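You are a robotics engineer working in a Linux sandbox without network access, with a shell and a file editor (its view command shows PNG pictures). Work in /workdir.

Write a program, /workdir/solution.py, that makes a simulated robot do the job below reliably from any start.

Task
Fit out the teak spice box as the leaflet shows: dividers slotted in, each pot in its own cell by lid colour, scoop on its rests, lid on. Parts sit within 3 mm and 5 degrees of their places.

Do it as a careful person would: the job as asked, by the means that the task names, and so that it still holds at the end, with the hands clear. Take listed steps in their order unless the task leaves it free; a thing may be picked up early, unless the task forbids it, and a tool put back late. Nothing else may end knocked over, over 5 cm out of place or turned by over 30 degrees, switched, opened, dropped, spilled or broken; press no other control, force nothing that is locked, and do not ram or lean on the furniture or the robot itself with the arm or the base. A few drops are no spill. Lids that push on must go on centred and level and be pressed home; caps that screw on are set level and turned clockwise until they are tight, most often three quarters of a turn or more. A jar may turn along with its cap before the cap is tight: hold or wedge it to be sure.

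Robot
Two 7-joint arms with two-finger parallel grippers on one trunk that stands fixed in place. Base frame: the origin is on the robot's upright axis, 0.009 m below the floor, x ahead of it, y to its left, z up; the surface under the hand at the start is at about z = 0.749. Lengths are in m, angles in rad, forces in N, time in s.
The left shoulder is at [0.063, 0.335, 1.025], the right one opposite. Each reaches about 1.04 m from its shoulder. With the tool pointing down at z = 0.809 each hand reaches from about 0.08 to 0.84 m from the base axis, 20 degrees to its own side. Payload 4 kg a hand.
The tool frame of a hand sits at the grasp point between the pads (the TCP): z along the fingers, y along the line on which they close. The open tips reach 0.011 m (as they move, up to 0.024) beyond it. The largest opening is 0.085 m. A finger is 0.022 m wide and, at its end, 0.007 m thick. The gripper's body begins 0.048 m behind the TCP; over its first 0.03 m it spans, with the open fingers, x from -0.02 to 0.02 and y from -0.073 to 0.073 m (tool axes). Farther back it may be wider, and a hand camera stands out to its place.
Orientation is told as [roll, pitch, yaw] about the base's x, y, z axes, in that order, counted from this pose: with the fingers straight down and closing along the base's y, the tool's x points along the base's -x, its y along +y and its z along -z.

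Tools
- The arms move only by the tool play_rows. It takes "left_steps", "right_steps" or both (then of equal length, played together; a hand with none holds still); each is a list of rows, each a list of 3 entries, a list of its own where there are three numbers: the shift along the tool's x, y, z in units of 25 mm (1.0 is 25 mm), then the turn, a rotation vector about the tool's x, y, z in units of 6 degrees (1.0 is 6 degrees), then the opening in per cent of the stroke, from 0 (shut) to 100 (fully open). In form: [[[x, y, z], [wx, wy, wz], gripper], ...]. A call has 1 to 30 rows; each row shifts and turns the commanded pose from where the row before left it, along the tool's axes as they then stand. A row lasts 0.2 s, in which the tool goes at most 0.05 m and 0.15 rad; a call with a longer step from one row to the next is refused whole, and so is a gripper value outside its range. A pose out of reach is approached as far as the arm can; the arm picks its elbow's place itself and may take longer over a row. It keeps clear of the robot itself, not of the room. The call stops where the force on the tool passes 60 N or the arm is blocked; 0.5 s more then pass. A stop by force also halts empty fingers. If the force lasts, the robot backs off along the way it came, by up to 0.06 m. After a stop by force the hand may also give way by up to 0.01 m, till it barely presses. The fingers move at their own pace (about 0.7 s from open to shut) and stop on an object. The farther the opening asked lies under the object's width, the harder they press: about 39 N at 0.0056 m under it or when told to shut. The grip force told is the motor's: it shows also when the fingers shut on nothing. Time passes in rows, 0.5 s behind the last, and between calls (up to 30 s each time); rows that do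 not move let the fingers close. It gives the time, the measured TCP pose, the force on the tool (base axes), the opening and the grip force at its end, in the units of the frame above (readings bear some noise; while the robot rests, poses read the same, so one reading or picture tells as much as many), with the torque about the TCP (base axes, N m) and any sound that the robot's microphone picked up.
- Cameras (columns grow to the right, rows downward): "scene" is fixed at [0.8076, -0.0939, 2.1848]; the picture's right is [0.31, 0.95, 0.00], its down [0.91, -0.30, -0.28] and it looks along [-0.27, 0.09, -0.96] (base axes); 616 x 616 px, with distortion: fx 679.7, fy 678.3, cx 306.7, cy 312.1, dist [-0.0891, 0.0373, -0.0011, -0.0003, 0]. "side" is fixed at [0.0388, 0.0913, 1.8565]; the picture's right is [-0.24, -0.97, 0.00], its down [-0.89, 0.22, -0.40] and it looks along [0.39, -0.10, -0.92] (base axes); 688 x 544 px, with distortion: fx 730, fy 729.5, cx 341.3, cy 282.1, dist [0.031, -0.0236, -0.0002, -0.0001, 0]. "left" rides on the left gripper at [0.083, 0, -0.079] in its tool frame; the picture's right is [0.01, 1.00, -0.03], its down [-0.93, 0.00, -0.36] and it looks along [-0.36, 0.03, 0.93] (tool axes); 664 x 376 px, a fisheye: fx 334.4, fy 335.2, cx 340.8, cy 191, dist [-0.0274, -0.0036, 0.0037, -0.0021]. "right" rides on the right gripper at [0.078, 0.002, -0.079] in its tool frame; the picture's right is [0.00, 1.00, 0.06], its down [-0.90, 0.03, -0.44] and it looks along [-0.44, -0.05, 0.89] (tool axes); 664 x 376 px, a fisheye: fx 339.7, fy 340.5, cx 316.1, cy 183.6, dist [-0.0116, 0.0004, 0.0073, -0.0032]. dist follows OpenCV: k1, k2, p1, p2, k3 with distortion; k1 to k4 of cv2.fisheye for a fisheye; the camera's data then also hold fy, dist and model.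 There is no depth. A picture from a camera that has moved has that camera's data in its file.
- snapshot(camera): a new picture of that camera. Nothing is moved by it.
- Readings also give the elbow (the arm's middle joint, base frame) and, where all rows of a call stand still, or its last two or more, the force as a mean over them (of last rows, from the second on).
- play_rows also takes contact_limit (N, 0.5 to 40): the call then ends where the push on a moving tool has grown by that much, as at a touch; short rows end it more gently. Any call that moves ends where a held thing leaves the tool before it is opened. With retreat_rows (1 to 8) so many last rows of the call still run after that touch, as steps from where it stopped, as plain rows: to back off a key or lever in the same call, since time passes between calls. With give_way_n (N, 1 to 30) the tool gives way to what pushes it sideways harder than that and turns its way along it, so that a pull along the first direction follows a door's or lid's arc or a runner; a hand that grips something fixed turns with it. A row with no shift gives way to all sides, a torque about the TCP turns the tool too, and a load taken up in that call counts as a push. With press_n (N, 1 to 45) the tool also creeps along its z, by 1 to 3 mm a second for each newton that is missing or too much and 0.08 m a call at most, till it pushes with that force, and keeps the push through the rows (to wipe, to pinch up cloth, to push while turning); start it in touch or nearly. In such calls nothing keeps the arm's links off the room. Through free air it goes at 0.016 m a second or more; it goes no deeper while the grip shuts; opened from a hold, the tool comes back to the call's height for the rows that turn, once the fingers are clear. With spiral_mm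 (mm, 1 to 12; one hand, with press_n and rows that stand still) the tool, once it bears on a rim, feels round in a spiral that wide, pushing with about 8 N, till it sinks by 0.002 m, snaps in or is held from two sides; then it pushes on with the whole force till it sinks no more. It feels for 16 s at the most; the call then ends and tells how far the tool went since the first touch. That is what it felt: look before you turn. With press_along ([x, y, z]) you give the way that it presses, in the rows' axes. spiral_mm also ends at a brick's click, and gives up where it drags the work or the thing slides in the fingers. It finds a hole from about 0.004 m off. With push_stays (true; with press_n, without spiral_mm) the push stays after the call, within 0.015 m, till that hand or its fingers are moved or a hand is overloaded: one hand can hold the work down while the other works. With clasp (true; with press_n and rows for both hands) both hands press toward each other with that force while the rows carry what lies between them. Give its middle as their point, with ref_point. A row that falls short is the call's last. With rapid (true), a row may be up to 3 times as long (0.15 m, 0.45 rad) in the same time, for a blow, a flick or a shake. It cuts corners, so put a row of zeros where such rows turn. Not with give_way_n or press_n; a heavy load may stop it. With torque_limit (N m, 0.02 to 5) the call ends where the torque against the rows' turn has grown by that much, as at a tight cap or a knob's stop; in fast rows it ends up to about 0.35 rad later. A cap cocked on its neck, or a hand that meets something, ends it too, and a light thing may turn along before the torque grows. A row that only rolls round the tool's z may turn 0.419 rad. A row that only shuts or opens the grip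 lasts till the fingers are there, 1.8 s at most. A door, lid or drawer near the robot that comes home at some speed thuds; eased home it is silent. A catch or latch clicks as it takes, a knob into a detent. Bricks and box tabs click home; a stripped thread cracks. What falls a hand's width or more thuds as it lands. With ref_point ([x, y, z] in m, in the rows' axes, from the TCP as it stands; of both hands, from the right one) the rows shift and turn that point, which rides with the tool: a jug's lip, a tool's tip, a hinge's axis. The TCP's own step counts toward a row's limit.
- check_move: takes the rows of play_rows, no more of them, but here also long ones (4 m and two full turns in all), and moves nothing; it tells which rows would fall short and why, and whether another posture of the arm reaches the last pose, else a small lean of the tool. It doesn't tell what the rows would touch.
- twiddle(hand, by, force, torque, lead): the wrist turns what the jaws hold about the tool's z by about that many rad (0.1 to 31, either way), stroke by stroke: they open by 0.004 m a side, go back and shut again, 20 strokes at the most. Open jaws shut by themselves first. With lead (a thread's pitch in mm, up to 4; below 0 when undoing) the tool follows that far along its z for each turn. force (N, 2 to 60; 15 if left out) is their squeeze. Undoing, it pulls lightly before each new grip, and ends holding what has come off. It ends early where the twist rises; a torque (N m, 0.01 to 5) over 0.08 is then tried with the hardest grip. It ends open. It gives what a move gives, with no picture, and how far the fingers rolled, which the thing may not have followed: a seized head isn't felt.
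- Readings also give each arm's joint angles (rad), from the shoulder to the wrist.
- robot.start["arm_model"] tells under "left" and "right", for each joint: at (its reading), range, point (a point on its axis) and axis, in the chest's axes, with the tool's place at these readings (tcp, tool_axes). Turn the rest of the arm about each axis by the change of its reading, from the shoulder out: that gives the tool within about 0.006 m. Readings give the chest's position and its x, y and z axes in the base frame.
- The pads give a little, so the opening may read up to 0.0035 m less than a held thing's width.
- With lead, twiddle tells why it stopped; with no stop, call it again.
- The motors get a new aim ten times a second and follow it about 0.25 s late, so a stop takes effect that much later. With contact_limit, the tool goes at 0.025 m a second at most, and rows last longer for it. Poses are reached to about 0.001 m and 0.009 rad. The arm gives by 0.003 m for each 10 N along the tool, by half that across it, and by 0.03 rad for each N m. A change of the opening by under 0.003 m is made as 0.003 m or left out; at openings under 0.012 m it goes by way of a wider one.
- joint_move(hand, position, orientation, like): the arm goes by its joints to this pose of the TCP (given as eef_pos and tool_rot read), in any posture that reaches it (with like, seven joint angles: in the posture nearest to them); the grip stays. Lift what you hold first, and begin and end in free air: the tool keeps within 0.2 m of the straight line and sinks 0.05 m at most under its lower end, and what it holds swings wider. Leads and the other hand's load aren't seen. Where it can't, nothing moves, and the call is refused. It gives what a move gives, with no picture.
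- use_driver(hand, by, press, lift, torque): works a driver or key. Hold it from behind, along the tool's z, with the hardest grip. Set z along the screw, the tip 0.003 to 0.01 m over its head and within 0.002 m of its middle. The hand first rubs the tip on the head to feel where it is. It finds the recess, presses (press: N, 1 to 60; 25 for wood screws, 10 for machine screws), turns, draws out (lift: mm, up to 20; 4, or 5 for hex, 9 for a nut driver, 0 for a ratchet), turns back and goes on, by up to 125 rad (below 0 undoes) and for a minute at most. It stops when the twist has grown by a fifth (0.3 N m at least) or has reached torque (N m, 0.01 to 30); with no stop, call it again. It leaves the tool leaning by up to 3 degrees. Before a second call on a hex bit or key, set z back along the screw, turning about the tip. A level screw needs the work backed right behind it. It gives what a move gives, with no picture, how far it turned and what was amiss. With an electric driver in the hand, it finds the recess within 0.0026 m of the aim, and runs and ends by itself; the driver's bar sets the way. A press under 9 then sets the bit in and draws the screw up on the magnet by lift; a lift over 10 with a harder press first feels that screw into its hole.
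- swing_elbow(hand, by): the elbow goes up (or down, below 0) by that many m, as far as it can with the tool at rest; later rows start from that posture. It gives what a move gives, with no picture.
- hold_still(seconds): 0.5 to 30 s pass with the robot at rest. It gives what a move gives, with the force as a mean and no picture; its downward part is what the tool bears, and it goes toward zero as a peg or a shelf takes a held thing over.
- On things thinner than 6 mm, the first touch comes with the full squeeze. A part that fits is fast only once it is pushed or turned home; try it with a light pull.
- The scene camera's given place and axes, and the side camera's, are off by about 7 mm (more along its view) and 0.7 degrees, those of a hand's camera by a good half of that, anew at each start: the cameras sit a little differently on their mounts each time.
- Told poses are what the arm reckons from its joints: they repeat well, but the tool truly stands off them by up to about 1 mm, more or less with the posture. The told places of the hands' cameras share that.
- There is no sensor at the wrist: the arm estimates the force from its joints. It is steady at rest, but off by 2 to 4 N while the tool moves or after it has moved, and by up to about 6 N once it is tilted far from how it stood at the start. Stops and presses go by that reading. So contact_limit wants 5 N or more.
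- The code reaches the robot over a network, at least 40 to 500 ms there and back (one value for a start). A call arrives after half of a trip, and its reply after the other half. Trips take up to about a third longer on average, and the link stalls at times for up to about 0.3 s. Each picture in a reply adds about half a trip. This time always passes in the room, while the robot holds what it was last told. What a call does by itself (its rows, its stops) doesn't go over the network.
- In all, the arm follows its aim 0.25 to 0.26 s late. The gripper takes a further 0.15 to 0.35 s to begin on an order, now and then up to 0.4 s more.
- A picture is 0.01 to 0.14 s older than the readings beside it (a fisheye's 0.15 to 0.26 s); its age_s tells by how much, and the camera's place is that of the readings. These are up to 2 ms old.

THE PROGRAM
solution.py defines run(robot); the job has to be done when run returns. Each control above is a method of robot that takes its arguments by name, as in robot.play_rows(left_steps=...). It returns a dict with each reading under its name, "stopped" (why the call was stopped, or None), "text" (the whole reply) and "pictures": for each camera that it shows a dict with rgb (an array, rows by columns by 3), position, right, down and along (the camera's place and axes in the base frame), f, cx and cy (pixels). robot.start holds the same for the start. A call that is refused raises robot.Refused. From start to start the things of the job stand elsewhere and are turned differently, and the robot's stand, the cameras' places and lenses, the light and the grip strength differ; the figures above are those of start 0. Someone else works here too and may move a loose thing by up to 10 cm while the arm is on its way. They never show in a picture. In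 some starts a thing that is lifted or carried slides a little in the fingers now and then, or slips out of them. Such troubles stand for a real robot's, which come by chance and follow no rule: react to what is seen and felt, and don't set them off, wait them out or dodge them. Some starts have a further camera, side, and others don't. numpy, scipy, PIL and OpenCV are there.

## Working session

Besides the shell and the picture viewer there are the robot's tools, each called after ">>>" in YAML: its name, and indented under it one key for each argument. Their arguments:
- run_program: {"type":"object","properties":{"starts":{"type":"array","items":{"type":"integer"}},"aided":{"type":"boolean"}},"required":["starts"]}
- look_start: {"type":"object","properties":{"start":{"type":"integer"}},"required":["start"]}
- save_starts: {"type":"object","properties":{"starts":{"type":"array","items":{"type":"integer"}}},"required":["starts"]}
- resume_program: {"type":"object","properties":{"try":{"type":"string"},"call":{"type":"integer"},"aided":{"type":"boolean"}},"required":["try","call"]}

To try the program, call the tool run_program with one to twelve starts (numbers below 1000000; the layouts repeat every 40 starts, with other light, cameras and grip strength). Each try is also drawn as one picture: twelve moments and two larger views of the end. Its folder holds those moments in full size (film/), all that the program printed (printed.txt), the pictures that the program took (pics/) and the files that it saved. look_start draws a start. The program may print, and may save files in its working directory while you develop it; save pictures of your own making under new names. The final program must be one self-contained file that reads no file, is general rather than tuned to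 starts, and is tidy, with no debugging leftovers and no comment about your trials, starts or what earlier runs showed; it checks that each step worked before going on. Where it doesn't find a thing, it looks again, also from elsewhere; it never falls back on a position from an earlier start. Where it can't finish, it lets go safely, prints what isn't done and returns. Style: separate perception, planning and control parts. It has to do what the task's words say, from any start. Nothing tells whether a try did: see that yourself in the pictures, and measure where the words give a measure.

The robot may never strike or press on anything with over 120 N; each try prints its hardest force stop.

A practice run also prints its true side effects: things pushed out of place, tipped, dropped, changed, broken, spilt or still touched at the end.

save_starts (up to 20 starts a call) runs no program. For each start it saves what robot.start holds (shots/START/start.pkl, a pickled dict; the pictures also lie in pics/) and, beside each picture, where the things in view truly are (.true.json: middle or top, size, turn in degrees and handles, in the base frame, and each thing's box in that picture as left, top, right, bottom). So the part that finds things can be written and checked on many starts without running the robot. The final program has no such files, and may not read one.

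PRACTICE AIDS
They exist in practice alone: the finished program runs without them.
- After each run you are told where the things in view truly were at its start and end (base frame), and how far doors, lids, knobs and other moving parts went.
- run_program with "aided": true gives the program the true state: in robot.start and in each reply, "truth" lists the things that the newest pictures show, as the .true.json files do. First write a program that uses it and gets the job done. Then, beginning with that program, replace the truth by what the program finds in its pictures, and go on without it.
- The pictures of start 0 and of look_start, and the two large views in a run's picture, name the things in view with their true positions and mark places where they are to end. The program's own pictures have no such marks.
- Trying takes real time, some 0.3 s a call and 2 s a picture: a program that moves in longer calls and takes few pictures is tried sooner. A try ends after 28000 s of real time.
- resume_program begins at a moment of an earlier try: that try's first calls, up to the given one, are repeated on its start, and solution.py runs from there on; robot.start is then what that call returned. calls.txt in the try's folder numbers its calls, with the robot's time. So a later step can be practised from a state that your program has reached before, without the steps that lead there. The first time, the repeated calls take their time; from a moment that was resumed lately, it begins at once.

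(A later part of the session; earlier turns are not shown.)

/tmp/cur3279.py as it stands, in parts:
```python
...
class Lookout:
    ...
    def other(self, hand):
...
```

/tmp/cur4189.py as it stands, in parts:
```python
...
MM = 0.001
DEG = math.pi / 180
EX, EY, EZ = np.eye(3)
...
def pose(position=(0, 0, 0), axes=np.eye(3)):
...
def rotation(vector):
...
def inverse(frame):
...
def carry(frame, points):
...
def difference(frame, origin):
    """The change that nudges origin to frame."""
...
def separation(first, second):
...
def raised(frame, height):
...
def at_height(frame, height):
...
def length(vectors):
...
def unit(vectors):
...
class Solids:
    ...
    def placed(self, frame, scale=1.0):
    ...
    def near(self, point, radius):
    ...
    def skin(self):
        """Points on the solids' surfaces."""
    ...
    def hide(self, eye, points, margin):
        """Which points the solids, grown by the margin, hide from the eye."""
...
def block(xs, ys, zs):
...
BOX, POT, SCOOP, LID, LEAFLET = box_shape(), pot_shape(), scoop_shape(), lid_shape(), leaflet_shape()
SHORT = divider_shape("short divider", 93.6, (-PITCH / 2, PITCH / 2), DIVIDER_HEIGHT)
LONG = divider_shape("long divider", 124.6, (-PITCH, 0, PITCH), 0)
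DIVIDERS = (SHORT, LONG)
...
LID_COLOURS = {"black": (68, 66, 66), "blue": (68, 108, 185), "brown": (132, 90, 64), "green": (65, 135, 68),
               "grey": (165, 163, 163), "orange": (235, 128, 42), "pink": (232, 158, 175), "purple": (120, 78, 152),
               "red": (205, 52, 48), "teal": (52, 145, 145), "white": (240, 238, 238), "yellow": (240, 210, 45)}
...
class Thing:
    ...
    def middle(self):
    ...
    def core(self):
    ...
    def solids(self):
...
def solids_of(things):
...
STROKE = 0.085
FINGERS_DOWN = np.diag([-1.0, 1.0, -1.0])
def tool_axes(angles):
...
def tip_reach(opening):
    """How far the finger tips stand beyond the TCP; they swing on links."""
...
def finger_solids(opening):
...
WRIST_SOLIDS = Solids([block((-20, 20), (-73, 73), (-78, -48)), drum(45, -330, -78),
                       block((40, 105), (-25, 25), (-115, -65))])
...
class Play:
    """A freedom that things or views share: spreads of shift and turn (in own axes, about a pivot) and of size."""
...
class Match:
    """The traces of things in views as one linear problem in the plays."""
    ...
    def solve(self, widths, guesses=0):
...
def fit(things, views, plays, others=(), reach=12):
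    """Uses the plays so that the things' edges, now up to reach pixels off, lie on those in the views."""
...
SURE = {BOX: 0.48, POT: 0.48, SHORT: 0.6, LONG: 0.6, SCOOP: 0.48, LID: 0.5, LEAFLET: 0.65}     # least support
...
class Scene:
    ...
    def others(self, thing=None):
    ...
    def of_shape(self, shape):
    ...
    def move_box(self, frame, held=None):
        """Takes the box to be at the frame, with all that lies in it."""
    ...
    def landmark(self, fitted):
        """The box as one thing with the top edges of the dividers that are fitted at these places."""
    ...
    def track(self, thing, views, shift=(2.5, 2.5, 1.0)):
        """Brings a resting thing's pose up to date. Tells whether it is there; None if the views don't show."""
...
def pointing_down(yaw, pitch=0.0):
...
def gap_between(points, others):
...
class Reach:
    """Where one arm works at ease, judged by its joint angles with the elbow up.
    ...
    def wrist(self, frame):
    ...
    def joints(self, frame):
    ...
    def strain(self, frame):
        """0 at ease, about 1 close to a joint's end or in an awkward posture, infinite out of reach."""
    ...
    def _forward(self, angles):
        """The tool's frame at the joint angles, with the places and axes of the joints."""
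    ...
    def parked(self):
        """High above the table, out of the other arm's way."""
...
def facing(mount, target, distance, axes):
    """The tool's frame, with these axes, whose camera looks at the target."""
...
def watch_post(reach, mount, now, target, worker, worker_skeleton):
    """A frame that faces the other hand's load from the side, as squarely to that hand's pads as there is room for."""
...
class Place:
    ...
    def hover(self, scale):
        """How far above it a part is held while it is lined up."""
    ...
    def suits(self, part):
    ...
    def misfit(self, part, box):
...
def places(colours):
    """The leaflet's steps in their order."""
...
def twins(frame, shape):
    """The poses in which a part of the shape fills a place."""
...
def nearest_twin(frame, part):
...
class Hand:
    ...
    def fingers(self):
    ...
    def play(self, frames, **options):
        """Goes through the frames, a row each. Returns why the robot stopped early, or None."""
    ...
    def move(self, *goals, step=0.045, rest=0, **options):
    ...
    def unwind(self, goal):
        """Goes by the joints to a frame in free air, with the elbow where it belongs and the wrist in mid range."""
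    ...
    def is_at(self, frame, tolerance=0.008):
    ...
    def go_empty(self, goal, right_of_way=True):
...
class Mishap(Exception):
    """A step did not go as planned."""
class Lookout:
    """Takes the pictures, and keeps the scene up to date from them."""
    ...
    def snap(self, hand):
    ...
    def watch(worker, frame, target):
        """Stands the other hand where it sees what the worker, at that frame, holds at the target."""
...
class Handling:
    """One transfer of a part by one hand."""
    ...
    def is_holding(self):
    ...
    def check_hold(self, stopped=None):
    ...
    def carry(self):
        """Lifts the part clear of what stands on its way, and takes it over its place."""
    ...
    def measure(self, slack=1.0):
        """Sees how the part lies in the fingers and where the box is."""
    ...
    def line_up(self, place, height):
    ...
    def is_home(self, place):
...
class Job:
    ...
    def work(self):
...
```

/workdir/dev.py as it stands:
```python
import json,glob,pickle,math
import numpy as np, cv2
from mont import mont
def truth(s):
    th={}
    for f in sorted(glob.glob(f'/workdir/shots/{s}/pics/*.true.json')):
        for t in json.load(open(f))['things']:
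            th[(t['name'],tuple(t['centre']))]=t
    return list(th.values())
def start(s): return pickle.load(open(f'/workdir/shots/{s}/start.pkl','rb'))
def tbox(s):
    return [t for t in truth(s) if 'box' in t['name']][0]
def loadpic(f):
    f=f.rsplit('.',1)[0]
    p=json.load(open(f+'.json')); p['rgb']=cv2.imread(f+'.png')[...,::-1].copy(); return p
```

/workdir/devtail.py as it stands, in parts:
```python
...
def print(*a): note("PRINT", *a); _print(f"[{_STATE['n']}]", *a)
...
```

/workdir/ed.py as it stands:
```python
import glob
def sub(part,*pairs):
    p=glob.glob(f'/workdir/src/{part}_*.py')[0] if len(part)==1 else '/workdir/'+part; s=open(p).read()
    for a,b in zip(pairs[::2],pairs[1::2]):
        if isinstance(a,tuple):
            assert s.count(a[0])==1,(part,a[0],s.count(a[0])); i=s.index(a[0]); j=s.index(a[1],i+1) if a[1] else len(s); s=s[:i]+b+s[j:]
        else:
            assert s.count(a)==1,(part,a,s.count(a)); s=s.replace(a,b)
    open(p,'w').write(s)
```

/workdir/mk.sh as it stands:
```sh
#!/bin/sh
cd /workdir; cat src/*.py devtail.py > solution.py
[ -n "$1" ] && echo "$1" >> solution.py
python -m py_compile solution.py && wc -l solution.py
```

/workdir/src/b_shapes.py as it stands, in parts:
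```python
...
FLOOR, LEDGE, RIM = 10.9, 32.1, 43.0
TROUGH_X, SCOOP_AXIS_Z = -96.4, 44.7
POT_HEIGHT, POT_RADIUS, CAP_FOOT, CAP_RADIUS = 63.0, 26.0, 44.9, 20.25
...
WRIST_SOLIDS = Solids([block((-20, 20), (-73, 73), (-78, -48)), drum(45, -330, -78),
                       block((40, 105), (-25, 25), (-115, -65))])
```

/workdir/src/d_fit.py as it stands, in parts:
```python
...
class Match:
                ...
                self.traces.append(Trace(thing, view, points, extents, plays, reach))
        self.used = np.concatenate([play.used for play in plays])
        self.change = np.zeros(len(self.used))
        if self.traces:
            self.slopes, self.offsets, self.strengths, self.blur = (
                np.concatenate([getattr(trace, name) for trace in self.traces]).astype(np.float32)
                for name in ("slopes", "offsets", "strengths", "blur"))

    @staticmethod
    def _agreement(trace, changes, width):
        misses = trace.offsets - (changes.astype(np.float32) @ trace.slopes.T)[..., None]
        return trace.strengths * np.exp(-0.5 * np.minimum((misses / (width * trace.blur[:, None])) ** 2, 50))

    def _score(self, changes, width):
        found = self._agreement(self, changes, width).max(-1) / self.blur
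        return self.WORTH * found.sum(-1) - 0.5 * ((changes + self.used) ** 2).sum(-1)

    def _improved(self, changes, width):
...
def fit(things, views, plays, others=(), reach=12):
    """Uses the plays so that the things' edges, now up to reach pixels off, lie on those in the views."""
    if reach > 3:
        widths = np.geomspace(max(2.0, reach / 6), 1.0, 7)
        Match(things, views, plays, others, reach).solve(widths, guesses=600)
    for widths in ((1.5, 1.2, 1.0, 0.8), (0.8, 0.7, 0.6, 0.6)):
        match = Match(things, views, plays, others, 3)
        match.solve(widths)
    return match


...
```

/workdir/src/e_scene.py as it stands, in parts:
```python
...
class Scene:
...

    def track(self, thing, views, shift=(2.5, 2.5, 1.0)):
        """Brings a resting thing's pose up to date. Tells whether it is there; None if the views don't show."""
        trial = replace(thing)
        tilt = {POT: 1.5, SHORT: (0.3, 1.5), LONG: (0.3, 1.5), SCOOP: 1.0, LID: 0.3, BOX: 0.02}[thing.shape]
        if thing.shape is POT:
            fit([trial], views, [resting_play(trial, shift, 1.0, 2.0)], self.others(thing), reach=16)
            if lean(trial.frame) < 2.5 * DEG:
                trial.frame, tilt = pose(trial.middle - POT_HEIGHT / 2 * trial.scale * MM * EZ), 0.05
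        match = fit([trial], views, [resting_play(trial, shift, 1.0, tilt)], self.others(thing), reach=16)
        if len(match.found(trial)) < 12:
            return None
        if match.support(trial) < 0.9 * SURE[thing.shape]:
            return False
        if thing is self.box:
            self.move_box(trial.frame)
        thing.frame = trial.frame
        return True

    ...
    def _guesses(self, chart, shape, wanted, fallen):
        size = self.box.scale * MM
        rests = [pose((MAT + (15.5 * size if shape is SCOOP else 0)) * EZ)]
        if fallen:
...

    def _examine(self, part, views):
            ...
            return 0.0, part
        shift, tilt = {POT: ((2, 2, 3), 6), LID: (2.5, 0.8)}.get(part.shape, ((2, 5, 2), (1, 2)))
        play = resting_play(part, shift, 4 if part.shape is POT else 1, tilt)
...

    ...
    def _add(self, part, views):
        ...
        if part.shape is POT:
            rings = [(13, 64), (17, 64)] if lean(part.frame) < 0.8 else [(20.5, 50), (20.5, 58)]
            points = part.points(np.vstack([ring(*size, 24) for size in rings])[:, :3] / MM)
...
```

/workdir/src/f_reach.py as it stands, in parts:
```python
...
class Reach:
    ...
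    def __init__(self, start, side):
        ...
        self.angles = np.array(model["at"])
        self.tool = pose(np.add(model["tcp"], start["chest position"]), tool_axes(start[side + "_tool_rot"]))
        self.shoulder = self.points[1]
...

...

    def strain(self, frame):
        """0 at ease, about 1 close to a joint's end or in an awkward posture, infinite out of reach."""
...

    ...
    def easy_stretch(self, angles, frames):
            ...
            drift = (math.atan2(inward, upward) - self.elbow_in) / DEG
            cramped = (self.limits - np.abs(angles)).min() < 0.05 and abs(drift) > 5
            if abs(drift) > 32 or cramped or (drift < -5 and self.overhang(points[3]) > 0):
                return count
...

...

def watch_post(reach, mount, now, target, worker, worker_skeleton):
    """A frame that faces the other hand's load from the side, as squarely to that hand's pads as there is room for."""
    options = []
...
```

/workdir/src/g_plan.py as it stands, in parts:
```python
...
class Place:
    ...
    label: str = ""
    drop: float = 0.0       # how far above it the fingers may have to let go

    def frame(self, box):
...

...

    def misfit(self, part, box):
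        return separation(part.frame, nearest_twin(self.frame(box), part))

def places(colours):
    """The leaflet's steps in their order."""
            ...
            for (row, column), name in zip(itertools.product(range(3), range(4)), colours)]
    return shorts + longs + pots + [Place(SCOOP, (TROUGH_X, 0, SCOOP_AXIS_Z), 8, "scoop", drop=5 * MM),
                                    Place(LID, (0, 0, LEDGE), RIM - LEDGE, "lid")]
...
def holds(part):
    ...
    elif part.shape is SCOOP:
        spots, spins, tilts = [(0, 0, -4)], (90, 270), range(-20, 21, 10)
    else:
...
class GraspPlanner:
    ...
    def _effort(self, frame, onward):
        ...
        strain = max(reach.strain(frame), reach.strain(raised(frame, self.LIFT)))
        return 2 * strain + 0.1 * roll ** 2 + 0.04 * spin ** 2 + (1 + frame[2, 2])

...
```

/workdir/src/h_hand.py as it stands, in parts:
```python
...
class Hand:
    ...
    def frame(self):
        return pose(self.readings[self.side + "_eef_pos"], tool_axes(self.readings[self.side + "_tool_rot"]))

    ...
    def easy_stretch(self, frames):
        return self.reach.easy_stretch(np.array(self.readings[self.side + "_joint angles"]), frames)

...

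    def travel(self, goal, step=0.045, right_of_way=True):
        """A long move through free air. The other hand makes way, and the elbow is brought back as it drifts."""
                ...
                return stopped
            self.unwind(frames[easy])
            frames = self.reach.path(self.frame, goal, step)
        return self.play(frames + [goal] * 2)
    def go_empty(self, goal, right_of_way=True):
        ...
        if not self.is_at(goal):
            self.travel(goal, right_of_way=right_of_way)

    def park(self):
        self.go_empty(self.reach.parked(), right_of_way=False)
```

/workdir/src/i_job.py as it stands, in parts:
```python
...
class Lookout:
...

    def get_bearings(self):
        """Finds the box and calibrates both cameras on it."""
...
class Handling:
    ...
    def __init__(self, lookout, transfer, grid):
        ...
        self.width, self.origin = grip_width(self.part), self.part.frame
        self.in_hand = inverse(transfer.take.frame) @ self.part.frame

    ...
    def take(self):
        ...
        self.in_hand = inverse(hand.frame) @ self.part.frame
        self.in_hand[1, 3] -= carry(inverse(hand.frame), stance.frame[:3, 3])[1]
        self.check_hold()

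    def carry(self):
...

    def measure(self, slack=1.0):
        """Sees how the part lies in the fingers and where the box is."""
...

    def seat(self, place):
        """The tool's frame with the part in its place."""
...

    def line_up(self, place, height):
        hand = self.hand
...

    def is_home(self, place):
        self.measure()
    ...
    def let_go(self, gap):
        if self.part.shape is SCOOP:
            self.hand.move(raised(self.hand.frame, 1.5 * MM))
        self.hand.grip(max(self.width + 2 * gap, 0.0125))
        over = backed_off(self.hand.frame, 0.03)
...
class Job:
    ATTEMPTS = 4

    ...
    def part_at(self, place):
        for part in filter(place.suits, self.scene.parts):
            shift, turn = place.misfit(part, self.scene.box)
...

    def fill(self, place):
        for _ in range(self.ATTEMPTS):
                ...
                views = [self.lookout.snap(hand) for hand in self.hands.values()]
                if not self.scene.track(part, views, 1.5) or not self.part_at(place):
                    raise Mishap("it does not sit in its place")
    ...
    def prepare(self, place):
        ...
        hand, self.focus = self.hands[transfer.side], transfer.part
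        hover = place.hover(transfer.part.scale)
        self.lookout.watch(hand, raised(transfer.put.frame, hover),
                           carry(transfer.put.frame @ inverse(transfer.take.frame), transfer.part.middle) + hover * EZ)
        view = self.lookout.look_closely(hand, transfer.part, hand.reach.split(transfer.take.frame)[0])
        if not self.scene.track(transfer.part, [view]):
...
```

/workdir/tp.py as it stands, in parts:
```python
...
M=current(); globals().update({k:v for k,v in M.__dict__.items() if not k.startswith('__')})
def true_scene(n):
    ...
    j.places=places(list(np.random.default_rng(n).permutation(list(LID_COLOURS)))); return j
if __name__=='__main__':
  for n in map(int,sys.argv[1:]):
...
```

```bash
cd /workdir && python - <<'E'
from ed import sub
sub('b','-96.4, 44.7','-96.4, 44.2')
sub('d','''    if reach > 3:
        widths = np.geomspace(max(2.0, reach / 6), 1.0, 7)
        Match(things, views, plays, others, reach).solve(widths, guesses=600)
''','''    while reach > 3:
        widths = np.geomspace(max(2.0, reach / 6), max(1.0, reach / 20), 7)
        Match(things, views, plays, others, reach).solve(widths, guesses=600)
        reach = 10 if reach > 20 else 3
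''')
sub('e','''    def track(self, thing, views, shift=(2.5, 2.5, 1.0)):''','''    def track(self, thing, views, shift=(2.5, 2.5, 0.5)):''',
'SCOOP: 1.0, LID: 0.3','SCOOP: 0.3, LID: 0.3',
'(15.5 * size','(15.7 * size',
'''LID: (2.5, 0.8)}.get(part.shape, ((2, 5, 2), (1, 2)))''','''LID: (2.5, 0.8), SCOOP: ((2, 5, 0.4), 0.4)}.get(part.shape, ((2, 5, 2), (1, 2)))''',
'[(20.5, 50), (20.5, 58)]','[(21.2, 50), (21.2, 58)]')
sub('f',('def watch_post(',None),'''def watch_post(reach, mount, now, load, worker, worker_skeleton, obstacles):
    """A frame that faces the other hand's load from the side, as squarely to that hand's pads as there is room for."""
    options, target, screen = [], load.middle, WRIST_SOLIDS.placed(worker)
    for azimuth, pitch, distance in itertools.product(range(15, 166, 15), (-30, -18, -5), (0.32, 0.39, 0.48)):
        frame = facing(mount, target, distance, pointing_down((reach.sign * azimuth - 180) * DEG, pitch * DEG))
        eye = carry(frame, mount[:3, 3])
        sight = unit(target - eye)
        cost = 8 * distance - 2 * abs(sight @ worker[:3, 1]) - sight[2] + 3 * screen.hide(eye, load.core(), 0.01).mean()
        options += [(cost + abs(roll) / 120, facing(mount, target, distance, rotation(roll * DEG * sight) @ frame[:3, :3]))
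                    for roll in range(-90, 91, 45)]
    best = (math.inf, reach.parked())
    for cost, frame in sorted(options, key=lambda option: option[0]):
        if cost >= best[0]:
            break
        skeleton = reach.skeleton(frame)
        troubles = [(0.25 - gap_between(skeleton, worker_skeleton)) / 0.035,
                    (0.13 - obstacles.distance(np.vstack([skeleton, frame[:3, 3]])).min()) / 0.02,
                    (0.46 - length(reach.wrist(frame) - reach.shoulder)) / 0.08]
        cost += 3 * reach.strain(frame) + (np.maximum(troubles, 0) ** 2).sum() + 0.4 * separation(frame, now)[1]
        best = min(best, (cost, frame), key=lambda option: option[0])
    return best[1]
''')
sub('g','''    drop: float = 0.0       # how far above it the fingers may have to let go
''','''    drop: float = 0.0       # how far above it the fingers have to let go
''',
('    def misfit(self, part, box):','def places('),'''    def has(self, part, box):
        """Whether the part sits here, as closely as pictures tell."""
        change = difference(part.frame, nearest_twin(self.frame(box), part))
        aside = 3 * MM if self.shape is SCOOP else 4 * MM       # walls hold the others closer than that
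        return self.suits(part) and length(change[:2]) < aside and abs(change[2]) < 5 * MM and length(change[3:]) < 5 * DEG


''','drop=5 * MM','drop=5.5 * MM','[(0, 0, -4)]','[(0, 0, -5.5)]')
sub('i',('    @staticmethod\n    def watch(','    def get_bearings'),'''    def watch(self, worker, frame, load):
        """Stands the other hand where it sees the load that the worker holds at that frame."""
        hand, skeleton = worker.partner, worker.reach.skeleton(frame)
        if worker.is_gripping:
            skeleton = np.vstack([skeleton, worker.skeleton()])
        post = watch_post(hand.reach, hand.mount, hand.frame, load, frame, skeleton, solids_of(self.scene.others()))
        if not hand.is_at(post, 0.03):
            hand.go_empty(post)

''',
('    def measure(self, slack=1.0):','    def seat(self'),'''    def measure(self, proof=0.035):
        """Sees where the box is and how the part lies in the fingers. That it slid has to show by so much support."""
        hand, scene, part = self.hand, self.scene, self.part
        watched = self.lookout.snap(hand.partner)
        views = [self.lookout.snap(hand), watched]
        told, part.frame = watched.frame, hand.frame @ self.in_hand
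        blockers = [other for other in scene.others(scene.box) if not (self.grid and other.shape in DIVIDERS)]
        for wide in (1, 4):
            box, watched.frame = scene.landmark(self.grid), told
            plays = [Play([box], (1.5 * wide, 1.5 * wide, 0.7), (0.05, 0.05, 0.4 * wide)), Play([watched], 0.7, 0.1)]
            if fit([box], views, plays, blockers, 10 + 5 * wide).support(box) > SURE[BOX]:
                break
        else:
            raise Mishap("the box is not seen where it was")
        scene.move_box(box.frame, part)
        found = []
        for doubt, shift, turn, reach in ((0, 0.8, 0.4, 10), (proof, 2.5, 2.5, 20), (proof + 0.01, 9, 10, 44)):
            trial = replace(part, frame=hand.frame @ self.grasped)
            pads = inverse(self.grasped) @ pose((tip_reach(self.width) - 0.008) * EZ)
            grasp = Play([trial], (shift, 0.4, shift), (0.5, turn, 0.4), pivot=pads)
            found.append((fit([trial], views, [grasp], scene.others(part), reach).support(trial) - doubt, doubt, trial))
        support, doubt, trial = max(found, key=lambda item: item[0])
        if support < 0.8 * SURE[part.shape]:
            raise Mishap("it is not seen between the fingers")
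        part.frame, self.in_hand = trial.frame, inverse(hand.frame) @ trial.frame
        if doubt:
            self.grasped = self.in_hand

''',
'''stance.frame[:3, 3])[1]
''','''stance.frame[:3, 3])[1]
        self.grasped = self.in_hand
''','self.in_hand = inverse(transfer.take.frame)','self.in_hand = self.grasped = inverse(transfer.take.frame)',
('    def line_up(','    def is_home('),'''    def line_up(self, place, proof):
        hand, height = self.hand, place.hover(self.part.scale)
        for _ in range(4):
            goal = raised(self.seat(place), height)
            self.check_hold(hand.move(goal, step=0.02, rest=1))
            if not hand.is_at(goal):
                raise Mishap("the hand does not get there")
            if not hand.partner.faces(self.part.middle):
                self.lookout.watch(hand, goal, self.part)
            self.measure(proof)
            shift, turn = separation(hand.frame, raised(self.seat(place), height))
            if shift < 3 * MM and turn < 2 * DEG:
                return

    def insert(self, place):
        hand, entry = self.hand, place.entry * self.part.scale * MM + 0.004
        for attempt, aside in enumerate((0 * EX, 0 * EX, EX, -EX, EY, -EY)):
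            self.line_up(place, 0.0 if attempt == 1 else 0.035)
            seat = pose(1.5 * MM * self.scene.box.frame[:3, :3] @ aside) @ self.seat(place)
            self.check_hold(hand.move(at_height(seat, hand.frame[2, 3] - 0.002)))
            if not hand.move(raised(seat, entry), step=0.005, contact_limit=8):
                hand.play([raised(seat, height) for height in np.arange(entry - MM, -3 * MM, -2 * MM)], contact_limit=8)
            self.check_hold()
            height = (hand.frame - seat)[2, 3]
            if height < 10 * MM if self.part.shape is POT else height < place.drop + 3.5 * MM and self.is_home(place):
                return
        raise Mishap("it does not go in")

''',
'''            self.hand.move(raised(self.hand.frame, 1.5 * MM))
''','''            self.hand.move(raised(self.hand.frame, 0.8 * MM))
        if self.part.shape is LID and self.is_holding():
            self.hand.play([self.hand.frame] * 8, press_n=20, press_along=(-self.hand.frame[2, :3]).tolist())
''',
('        for part in filter(place.suits, self.scene.parts):','    def fill('),'''        return next((part for part in self.scene.parts if place.has(part, self.scene.box)), None)

''','self.scene.track(part, views, 1.5)','self.scene.track(part, views, (1.5, 1.5, 1.0))','ATTEMPTS = 4','ATTEMPTS = 6',
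('        hover = place.hover(transfer.part.scale)','        view = self.lookout.look_closely'),'''        over = raised(transfer.put.frame, place.hover(transfer.part.scale))
        load = replace(transfer.part, frame=over @ inverse(transfer.take.frame) @ transfer.part.frame)
        self.lookout.watch(hand, over, load)
''')
sub('h','''    def travel(self''','''    def faces(self, point):
        local = carry(inverse(self.frame @ self.mount), point)
        return length(local) < 0.55 and unit(local)[2] > math.cos(14 * DEG)

    def travel(self''')
E
cat > fake.py <<'E'
"""python fake.py starts...: the whole job on a kinematic stand-in, perception stubbed"""
from tp import *
class Bot:
    class Refused(Exception): pass
    def __init__(s,n):
        s.start=start(n); s.R={k:Reach(s.start,k) for k in('left','right')}; s.q={k:np.array(s.start[k+'_joint angles']) for k in s.R}
        s.w={k:.085 for k in s.R}; s.t=0; s.n=0; s.notes={}; s.title='start'; s.jm=0; s.job=None; s.held={}
    def fk(s,k): return s.R[k]._forward(s.q[k])
    def flag(s,what,val):
        key=(s.title,what); s.notes[key]=min(s.notes.get(key,(9e9,)),(round(val*1e3),s.n))
    def read(s):
        r={'stopped':None,'time_s':s.t,'text':''}
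        for k in s.R:
            f,P,_=s.fk(k); r.update({k+'_eef_pos':f[:3,3],k+'_tool_rot':Rotation.from_matrix(f[:3,:3]@FINGERS_DOWN).as_euler('xyz'),k+'_width':max(s.w[k],s.held.get(k,0)),k+'_joint angles':s.q[k],k+'_elbow':P[3],k+'_force':[0,0,0]})
        return r
    def ik(s,k,f,shares):
        R=s.R[k]
        for sh in shares:
            tool,P,A=s.fk(k); J=np.c_[np.cross(A,tool[:3,3]-P),A].T; d=np.linalg.lstsq(J,difference(f,tool),rcond=1e-3)[0]
            at=np.abs(s.q[k]+sh*d)>R.limits
            if at.any(): d=np.linalg.lstsq(J*~at,difference(f,tool),rcond=2e-2)[0]
            s.q[k]=np.clip(s.q[k]+sh*d/max(1,np.abs(d).max()/.4),-R.limits,R.limits)
        e=separation(s.fk(k)[0],f)
        if e[0]>.003 or e[1]>.02: s.flag('short'+k[0],-e[0]-e[1]/10)
    def check(s,k):
        sk={a:s.R[a].skeleton(s.fk(a)[0],s.fk(a)[1][3]) for a in s.R}; g=gap_between(*sk.values()); f,P,_=s.fk(k); sc=s.scene
        if g<.135: s.flag('gap',g)
        if k=='left':
            rel=sk[k][:16]-sc.box.middle; d=length(np.maximum(np.c_[rel[:,0]+.25,.48-rel[:,1]],0))[4:].min()
            if d<.075: s.flag('rack',d)
        if P[3][0]<.03: s.flag('elbowback'+k[0],P[3][0])
        pts=carry(f,np.vstack([SKIN,finger_solids(max(s.w[k],s.held.get(k,0))).skin()[::5]]))
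        d=sc.leaflet.solids().distance(pts).min()
        if d<.02: s.flag('leaflet'+k[0],d)
        if s.w[k]>.084 and f[2,3]<sc.table+.2:
            d=solids_of(o for o in sc.others() if o is not sc.leaflet).distance(pts).min()
            if d<.008: s.flag('things'+k[0],d)
    def play_rows(s,**kw):
        s.n+=1; s.t+=.7
        for k in s.R:
            f=s.fk(k)[0]
            for i,(a,b,g) in enumerate(kw.get(k+'_steps',[])):
                assert length(a)*.025<=.05 and length(b)*6*DEG<=.15 and 0<=g<=100
                f=f@pose(np.multiply(a,.025),rotation(np.multiply(b,6*DEG))); s.ik(k,f,(.4,1,1)); s.w[k]=g*.00085; s.t+=.2
                if i%2: s.check(k)
        return s.read()
    def joint_move(s,hand,position,orientation,like):
        s.n+=1; q0=s.q[hand]; s.q[hand]=np.clip(like,-s.R[hand].limits,s.R[hand].limits); s.ik(hand,pose(position,tool_axes(orientation)),(1,)*5); q1=s.q[hand]
        for u in np.linspace(0,1,int(np.abs(q1-q0).max()/.15)+2): s.q[hand]=q0+u*(q1-q0); s.check(hand)
        s.t+=1+3.5*np.abs(q1-q0).max(); s.jm+=1
        if np.abs(q1-q0).max()>2 and s.n>4: s.flag('bigjm'+hand[0],-np.abs(q1-q0).max()/100)
        return s.read()
SKIN=WRIST_SOLIDS.skin()[::3]
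def setup(n):
    b=Bot(n); sc=b.scene=true_scene(n); B=sc.box; s=B.scale; rng=np.random.default_rng(n)
    sc.leaflet=Thing(LEAFLET,pose(B.frame[:3,3]+[.145+.04*s*rng.random(),rng.uniform(-.07,.05),.005],rotation(-60*DEG*EY)),1.)
    l=max(sc.of_shape(LONG),key=lambda p:p.middle[0]); h=max(sc.of_shape(SHORT),key=lambda p:p.middle[0]); up=lambda p:min(twins(p.frame,LONG),key=lambda f:-f[0,0])
    sc.parts+=[Thing(SCOOP,up(l)@pose([.04*s,0,.0157*s]),s),Thing(LID,up(h)@pose([.15*s,0,0]),s)]
    j=b.job=Job(b); cols=list(rng.permutation(list(LID_COLOURS)))
    M.Lookout.snap=lambda self,hand:None; M.find_box=lambda *a:B; M.calibrate=lambda *a:{k:pose() for k in b.R}; M.Scene=lambda box:sc
    sc.find_leaflet=sc.track=lambda *a:True; sc.read_leaflet=lambda v:cols; sc.seek=lambda *a:None
    M.Handling.measure=lambda *a:None; M.Handling.is_home=lambda *a:True
    def take(self): b.held[self.hand.side]=self.width; _take(self)
    def fill(self,place):
        b.title=place.title.replace(' divider','').replace(' ','_') if place.shape is not POT else 'pot%d'%(self.places.index(place)-5)
        if any(place.suits(p) for p in sc.parts):
            try: _fill(self,place)
            except Mishap: b.flag('FAIL',0)
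    M.Handling.take=take; M.Job.fill=fill; M.Job.ATTEMPTS=1; M.print=lambda *a:b.flag(str(a[0]),0)
    return b,j
_take,_fill=M.Handling.take,M.Job.fill
if __name__=='__main__':
    for n in map(int,sys.argv[1:]):
        t0=time.time(); b,j=setup(n); j.work()
        print(n,b.scene.box.middle[:2],f't{b.t:.0f} jm{b.jm} cpu{time.time()-t0:.0f}',' '.join(f'{k[0]}:{k[1]}{v[0]}@{v[1]}' for k,v in b.notes.items()),flush=True)
E
python fake.py 0 1 & python fake.py 2 26; wait
```

```text
0 [ 0.53 -0.03] t786 jm4 cpu32 
2 [ 0.46 -0.  ] t799 jm4 cpu37 back_long:shortr-23@77 pot5:leafletl16@180
1 [ 0.67 -0.08] t851 jm10 cpu19 start:rack57@3 start:gap134@3 back_long:shortl-10@82
26 [ 0.72 -0.06] t805 jm11 cpu23 start:rack47@3 lid:shortl-9@300
```

```bash
cd /workdir && (timeout 570 python fake.py $(seq 3 21) > /tmp/o1 2>&1 & timeout 570 python fake.py $(seq 22 25) $(seq 27 39) > /tmp/o2 2>&1; wait); cat /tmp/o1 /tmp/o2 | sed 's/start:rack[0-9]*@[13] *//'
```

```text
3 [ 0.47 -0.03] t772 jm4 cpu28 
4 [ 0.66 -0.01] t793 jm3 cpu19 
5 [0.65 0.02] t801 jm4 cpu18 
6 [0.58 0.02] t776 jm4 cpu33 
7 [0.57 0.03] t772 jm3 cpu40 
8 [ 0.54 -0.02] t768 jm3 cpu24 
9 [ 0.6  -0.04] t762 jm3 cpu18 
10 [ 0.63 -0.02] t773 jm3 cpu42 
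11 [ 0.54 -0.08] t773 jm5 cpu20 start:rack70@25 start:elbowbackl-43@29 right_short:elbowbackl17@31
12 [ 0.59 -0.1 ] t791 jm5 cpu19 start:elbowbackl21@27 front_long:rack74@97 pot2:rack60@148 lid:shortl-6@290
13 [0.53 0.07] t776 jm5 cpu42 
14 [0.48 0.08] t825 jm12 cpu36 front_long:shortr-32@95 front_long:elbowbackl28@103 pot1:shortr-26@124
15 [ 0.47 -0.01] t779 jm4 cpu23 pot0:leafletl17@114 pot5:leafletl19@177
16 [0.69 0.01] t826 jm7 cpu18 front_long:bigjmr-57@98 pot0:bigjmr-54@116
17 [ 0.61 -0.06] t765 jm3 cpu17 
18 [ 0.63 -0.03] t791 jm3 cpu23 
19 [ 0.49 -0.05] t796 jm6 cpu48 start:elbowbackl-22@29
20 [ 0.6  -0.03] t770 jm4 cpu21 
21 [ 0.45 -0.12] t833 jm8 cpu29 start:rack36@24 start:elbowbackl-101@30 front_long:shortr-10@100 front_long:rack63@105 front_long:elbowbackl7@105
22 [0.53 0.02] t784 jm5 cpu27 
23 [ 0.58 -0.02] t771 jm4 cpu24 
24 [0.64 0.1 ] t776 jm4 cpu34 
25 [0.7  0.04] t801 jm5 cpu19 back_long:shortl-13@86
27 [0.6  0.01] t793 jm3 cpu30 
28 [ 0.47 -0.04] t788 jm3 cpu31 start:elbowbackl-88@27 start:bigjml-22@26 pot9:leafletl19@242
29 [ 0.72 -0.03] t825 jm11 cpu21 left_short:rack74@59
30 [0.51 0.04] t793 jm7 cpu42 
31 [0.58 0.01] t783 jm4 cpu38 
32 [ 0.68 -0.01] t788 jm7 cpu37 back_long:shortl-7@85
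33 [ 0.68 -0.05] t801 jm7 cpu24 start:gap131@3 left_short:rack75@59 lid:shortl-6@295
34 [0.53 0.  ] t788 jm2 cpu42 
35 [0.58 0.02] t785 jm3 cpu17 
36 [0.67 0.01] t786 jm5 cpu18 lid:shortl-15@289
37 [0.46 0.02] t831 jm6 cpu27 start:gap119@3 pot0:gap8@116 pot9:leafletl17@251
38 [ 0.53 -0.  ] t768 jm3 cpu19 
39 [ 0.58 -0.12] t787 jm3 cpu16 start:rack36@23 start:elbowbackl20@27 back_long:rack71@79 pot0:rack53@113 lid:rack63@286
```

```bash
cd /workdir && python - <<'E'
from ed import sub
sub('f','''            cramped = (self.limits - np.abs(angles)).min() < 0.05 and abs(drift) > 5
''','''            cramped = (self.limits - np.abs(angles)).min() < (0.05 if abs(drift) > 5 else 0.0)
''')
sub('h','''            self.unwind(frames[easy])
''','''            self.unwind(next((frame for frame in frames[easy:] if self.reach.spare(frame).min() > 0.06), goal))
''','''            self.travel(goal, right_of_way=right_of_way)
''','''            self.travel(goal, right_of_way=right_of_way)
        if not self.is_at(goal, 0.02):
            self.unwind(goal)
''')
sub('f','''    def strain(self''','''    def spare(self, frame):
        """How far each joint stays from its end."""
        return self.limits - np.abs(self.joints(frame))

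    def strain(self''')
sub('fake.py',"        return s.read()\n    def joint_move","        s.say('rows',kw); return s.read()\n    def say(s,what,kw):\n        if VERB[0]<=s.n<=VERB[1]: print(s.n,what,*[(k,s.fk(k)[0][:3,3],s.fk(k)[0][:3,2],s.fk(k)[1][3],s.q[k]) for k in s.R if k+'_steps' in kw])\n    def joint_move",
"        return s.read()\nSKIN","        s.say('joint',[hand+'_steps']); return s.read()\nVERB=eval(os.environ.get('V','0,0'))\nSKIN")
E
(V=108,118 python fake.py 37 > /tmp/o1 & V=20,32 python fake.py 21 > /tmp/o2; wait); cat /tmp/o1 /tmp/o2 | sed 's/array//g'
```

```text
108 rows ('left', ([ 0.45, -0.01,  0.83]), ([ 0.03,  0.5 , -0.87]), ([ 0.19, -0.02,  1.22]), ([ 1.24,  1.08,  0.76,  1.13, -0.25,  1.44,  1.  ]))
109 rows ('right', ([0.51, 0.01, 1.09]), ([-0.08,  0.02, -1.  ]), ([ 0.28, -0.16,  1.34]), ([ 0.68,  0.71,  0.22,  0.7 , -0.21,  1.8 , -0.81]))
110 rows ('left', ([ 0.45, -0.01,  0.83]), ([ 0.03,  0.5 , -0.87]), ([ 0.19, -0.02,  1.22]), ([ 1.24,  1.08,  0.76,  1.13, -0.25,  1.44,  1.  ]))
111 rows ('left', ([ 0.45, -0.01,  0.82]), ([ 0.03,  0.5 , -0.87]), ([ 0.19, -0.02,  1.21]), ([ 1.24,  1.09,  0.76,  1.13, -0.25,  1.43,  1.  ]))
112 rows ('left', ([ 0.45, -0.01,  0.78]), ([ 0.03,  0.5 , -0.87]), ([ 0.19, -0.03,  1.19]), ([ 1.24,  1.15,  0.74,  1.15, -0.27,  1.37,  0.98]))
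113 rows ('left', ([ 0.45, -0.01,  0.78]), ([ 0.03,  0.5 , -0.87]), ([ 0.19, -0.03,  1.19]), ([ 1.24,  1.15,  0.74,  1.15, -0.27,  1.37,  0.98]))
114 rows ('left', ([ 0.45, -0.01,  0.81]), ([ 0.03,  0.5 , -0.87]), ([ 0.19, -0.02,  1.21]), ([ 1.24,  1.11,  0.75,  1.14, -0.26,  1.42,  0.99]))
115 rows ('left', ([ 0.45, -0.01,  0.85]), ([ 0.03,  0.5 , -0.87]), ([ 0.19, -0.02,  1.23]), ([ 1.24,  1.05,  0.77,  1.11, -0.23,  1.49,  1.01]))
116 rows ('left', ([0.72, 0.3 , 1.31]), ([ 0.82, -0.  , -0.57]), ([0.17, 0.22, 1.41]), ([ 0.84,  0.38,  1.24,  1.19, -0.67,  0.89,  0.36]))
117 rows ('right', ([ 0.48, -0.32,  1.14]), ([ 0.13,  0.48, -0.87]), ([ 0.16, -0.33,  1.43]), ([ 0.08,  0.23,  0.57,  1.46, -0.63,  1.61, -1.34]))
118 rows ('left', ([0.39, 0.42, 0.89]), ([ 0.14,  0.  , -0.99]), ([0.2 , 0.25, 1.41]), ([ 0.56,  0.38,  1.11,  2.22, -0.64,  0.72,  0.97]))
37 [0.46 0.02] t831 jm6 cpu35 start:gap119@3 pot0:gap8@116 pot9:leafletl17@251
20 rows ('right', ([ 0.32, -0.47,  1.02]), ([-0.  ,  0.05, -1.  ]), ([ 0.07, -0.34,  1.45]), ([-0.49,  0.03,  0.04,  1.92, -0.04,  1.21,  0.28]))
21 rows ('right', ([ 0.38, -0.42,  1.02]), ([-0.02, -0.2 , -0.98]), ([ 0.09, -0.34,  1.44]), ([-0.23,  0.09, -0.15,  1.87,  0.23,  1.19, -1.22]))
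22 rows ('right', ([ 0.73, -0.37,  1.31]), ([ 0.82, -0.  , -0.57]), ([ 0.16, -0.38,  1.43]), ([-0.39,  0.28, -0.42,  1.14,  0.1 ,  0.78,  0.01]))
23 rows ('left', ([0.65, 0.27, 1.25]), ([ 0.71, -0.12, -0.7 ]), ([0.12, 0.32, 1.44]), ([ 0.27,  0.14,  0.27,  1.36, -0.2 ,  0.85,  0.22]))
24 joint ('left', ([0.63, 0.26, 1.23]), ([ 0.66, -0.16, -0.73]), ([0.12, 0.24, 1.43]), ([ 1.07,  0.24,  1.34,  1.44, -0.61,  0.99,  0.57]))
25 rows ('left', ([0.5 , 0.22, 1.12]), ([ 0.37, -0.23, -0.9 ]), ([0.07, 0.32, 1.45]), ([ 1.4 ,  0.02,  1.34,  1.73, -0.27,  1.02,  0.57]))
26 joint ('left', ([0.48, 0.22, 1.1 ]), ([ 0.32, -0.23, -0.92]), ([0.07, 0.23, 1.43]), ([ 1.59,  0.24,  1.76,  1.78, -0.56,  1.15,  0.89]))
27 rows ('left', ([0.39, 0.19, 1.02]), ([ 0.14, -0.16, -0.98]), ([0.05, 0.2 , 1.43]), ([ 1.76,  0.29,  1.79,  1.97, -0.5 ,  1.15,  0.99]))
28 rows ('left', ([0.47, 0.19, 1.02]), ([ 0.21,  0.  , -0.98]), ([0.11, 0.08, 1.36]), ([ 1.42,  0.62,  1.7 ,  1.79, -0.7 ,  1.28,  0.4 ]))
29 joint ('left', ([0.41, 0.18, 1.02]), ([ 0.24,  0.06, -0.97]), ([0.05, 0.22, 1.43]), ([ 1.77,  0.25,  1.52,  1.91, -0.16,  1.  , -0.27]))
30 rows ('left', ([0.28, 0.16, 1.02]), ([ 0.29,  0.21, -0.93]), ([-0.1 ,  0.17,  1.38]), ([ 2.43,  0.55,  2.  ,  2.06, -0.2 ,  1.14, -0.59]))
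31 rows ('left', ([0.38, 0.2 , 1.02]), ([ 0.08,  0.23, -0.97]), ([0.05, 0.07, 1.36]), ([ 1.66,  0.65,  1.75,  1.81, -0.43,  1.36, -1.05]))
32 rows ('left', ([0.42, 0.02, 1.02]), ([ 0.13, -0.48, -0.87]), ([0.08, 0.09, 1.37]), ([ 1.52,  0.59,  1.62,  1.92, -1.15,  1.36, -1.42]))
21 [ 0.45 -0.12] t827 jm6 cpu36 start:rack36@24 start:elbowbackl-101@30 front_long:rack63@100 front_long:elbowbackl7@100
```

```bash
cd /workdir && python - <<'E'
from ed import sub
sub('b','''                       block((40, 105), (-25, 25), (-115, -65))])''','''                       block((40, 105), (-25, 25), (-115, -65))])
OPEN_HAND = (WRIST_SOLIDS + finger_solids(STROKE)).skin()[::3]''')
sub('f','(0.13 - obstacles.distance(np.vstack([skeleton, frame[:3, 3]])).min()) / 0.02','(0.06 - obstacles.distance(carry(frame, OPEN_HAND)).min()) / 0.012',
'range(15, 166, 15), (-30, -18, -5)','range(15, 166, 15), (-30, -18, -5, 8)',
('        skeleton = reach.skeleton(frame)\n        troubles','    return best[1]'),'''        troubles = [(0.25 - gap_between(reach.skeleton(frame), worker_skeleton)) / 0.035,
                    (0.46 - length(reach.wrist(frame) - reach.shoulder)) / 0.08]
        cost += 3 * reach.strain(frame) + (np.maximum(troubles, 0) ** 2).sum() + 0.4 * separation(frame, now)[1]
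        if cost < best[0] and obstacles.near(frame[:3, 3], 0.2).distance(carry(frame, OPEN_HAND)).min() > 0.04:
            best = (cost, frame)
''')
sub('g','''        return 2 * strain + 0.1 * roll ** 2 + 0.04 * spin ** 2 + (1 + frame[2, 2])''','''        toward_partner = max(0.0, reach.sign * frame[1, 2])
        return 2 * strain + 0.1 * roll ** 2 + 0.04 * spin ** 2 + (1 + frame[2, 2]) + 2 * toward_partner''')
E
(python fake.py 37 14 2 16 > /tmp/o1 & python fake.py 1 26 21 36 25 > /tmp/o2; wait); cat /tmp/o1 /tmp/o2 | sed 's/start:rack[0-9]*@[13] *//'
```

```text
37 [0.46 0.02] t869 jm7 cpu47 start:gap119@3 left_short:elbowbackl-24@60 left_short:bigjml-29@62 front_long:bigjmr-58@101 pot9:leafletl17@256
14 [0.48 0.08] t781 jm3 cpu46 
2 [ 0.46 -0.  ] t823 jm7 cpu55 pot5:leafletl16@186
16 [0.69 0.01] t814 jm6 cpu21 pot0:bigjmr-56@114
1 [ 0.67 -0.08] t839 jm7 cpu22 start:gap134@3
26 [ 0.72 -0.06] t786 jm7 cpu26 
21 [ 0.45 -0.12] t791 jm5 cpu32 start:rack36@24 start:elbowbackl-101@30 front_long:rack55@98 front_long:elbowbackl29@97
36 [0.67 0.01] t784 jm4 cpu22 
25 [0.7  0.04] t809 jm6 cpu20 
```

```bash
cd /workdir && ./mk.sh 'Job.ATTEMPTS=4'
```

```text
1738 solution.py
```

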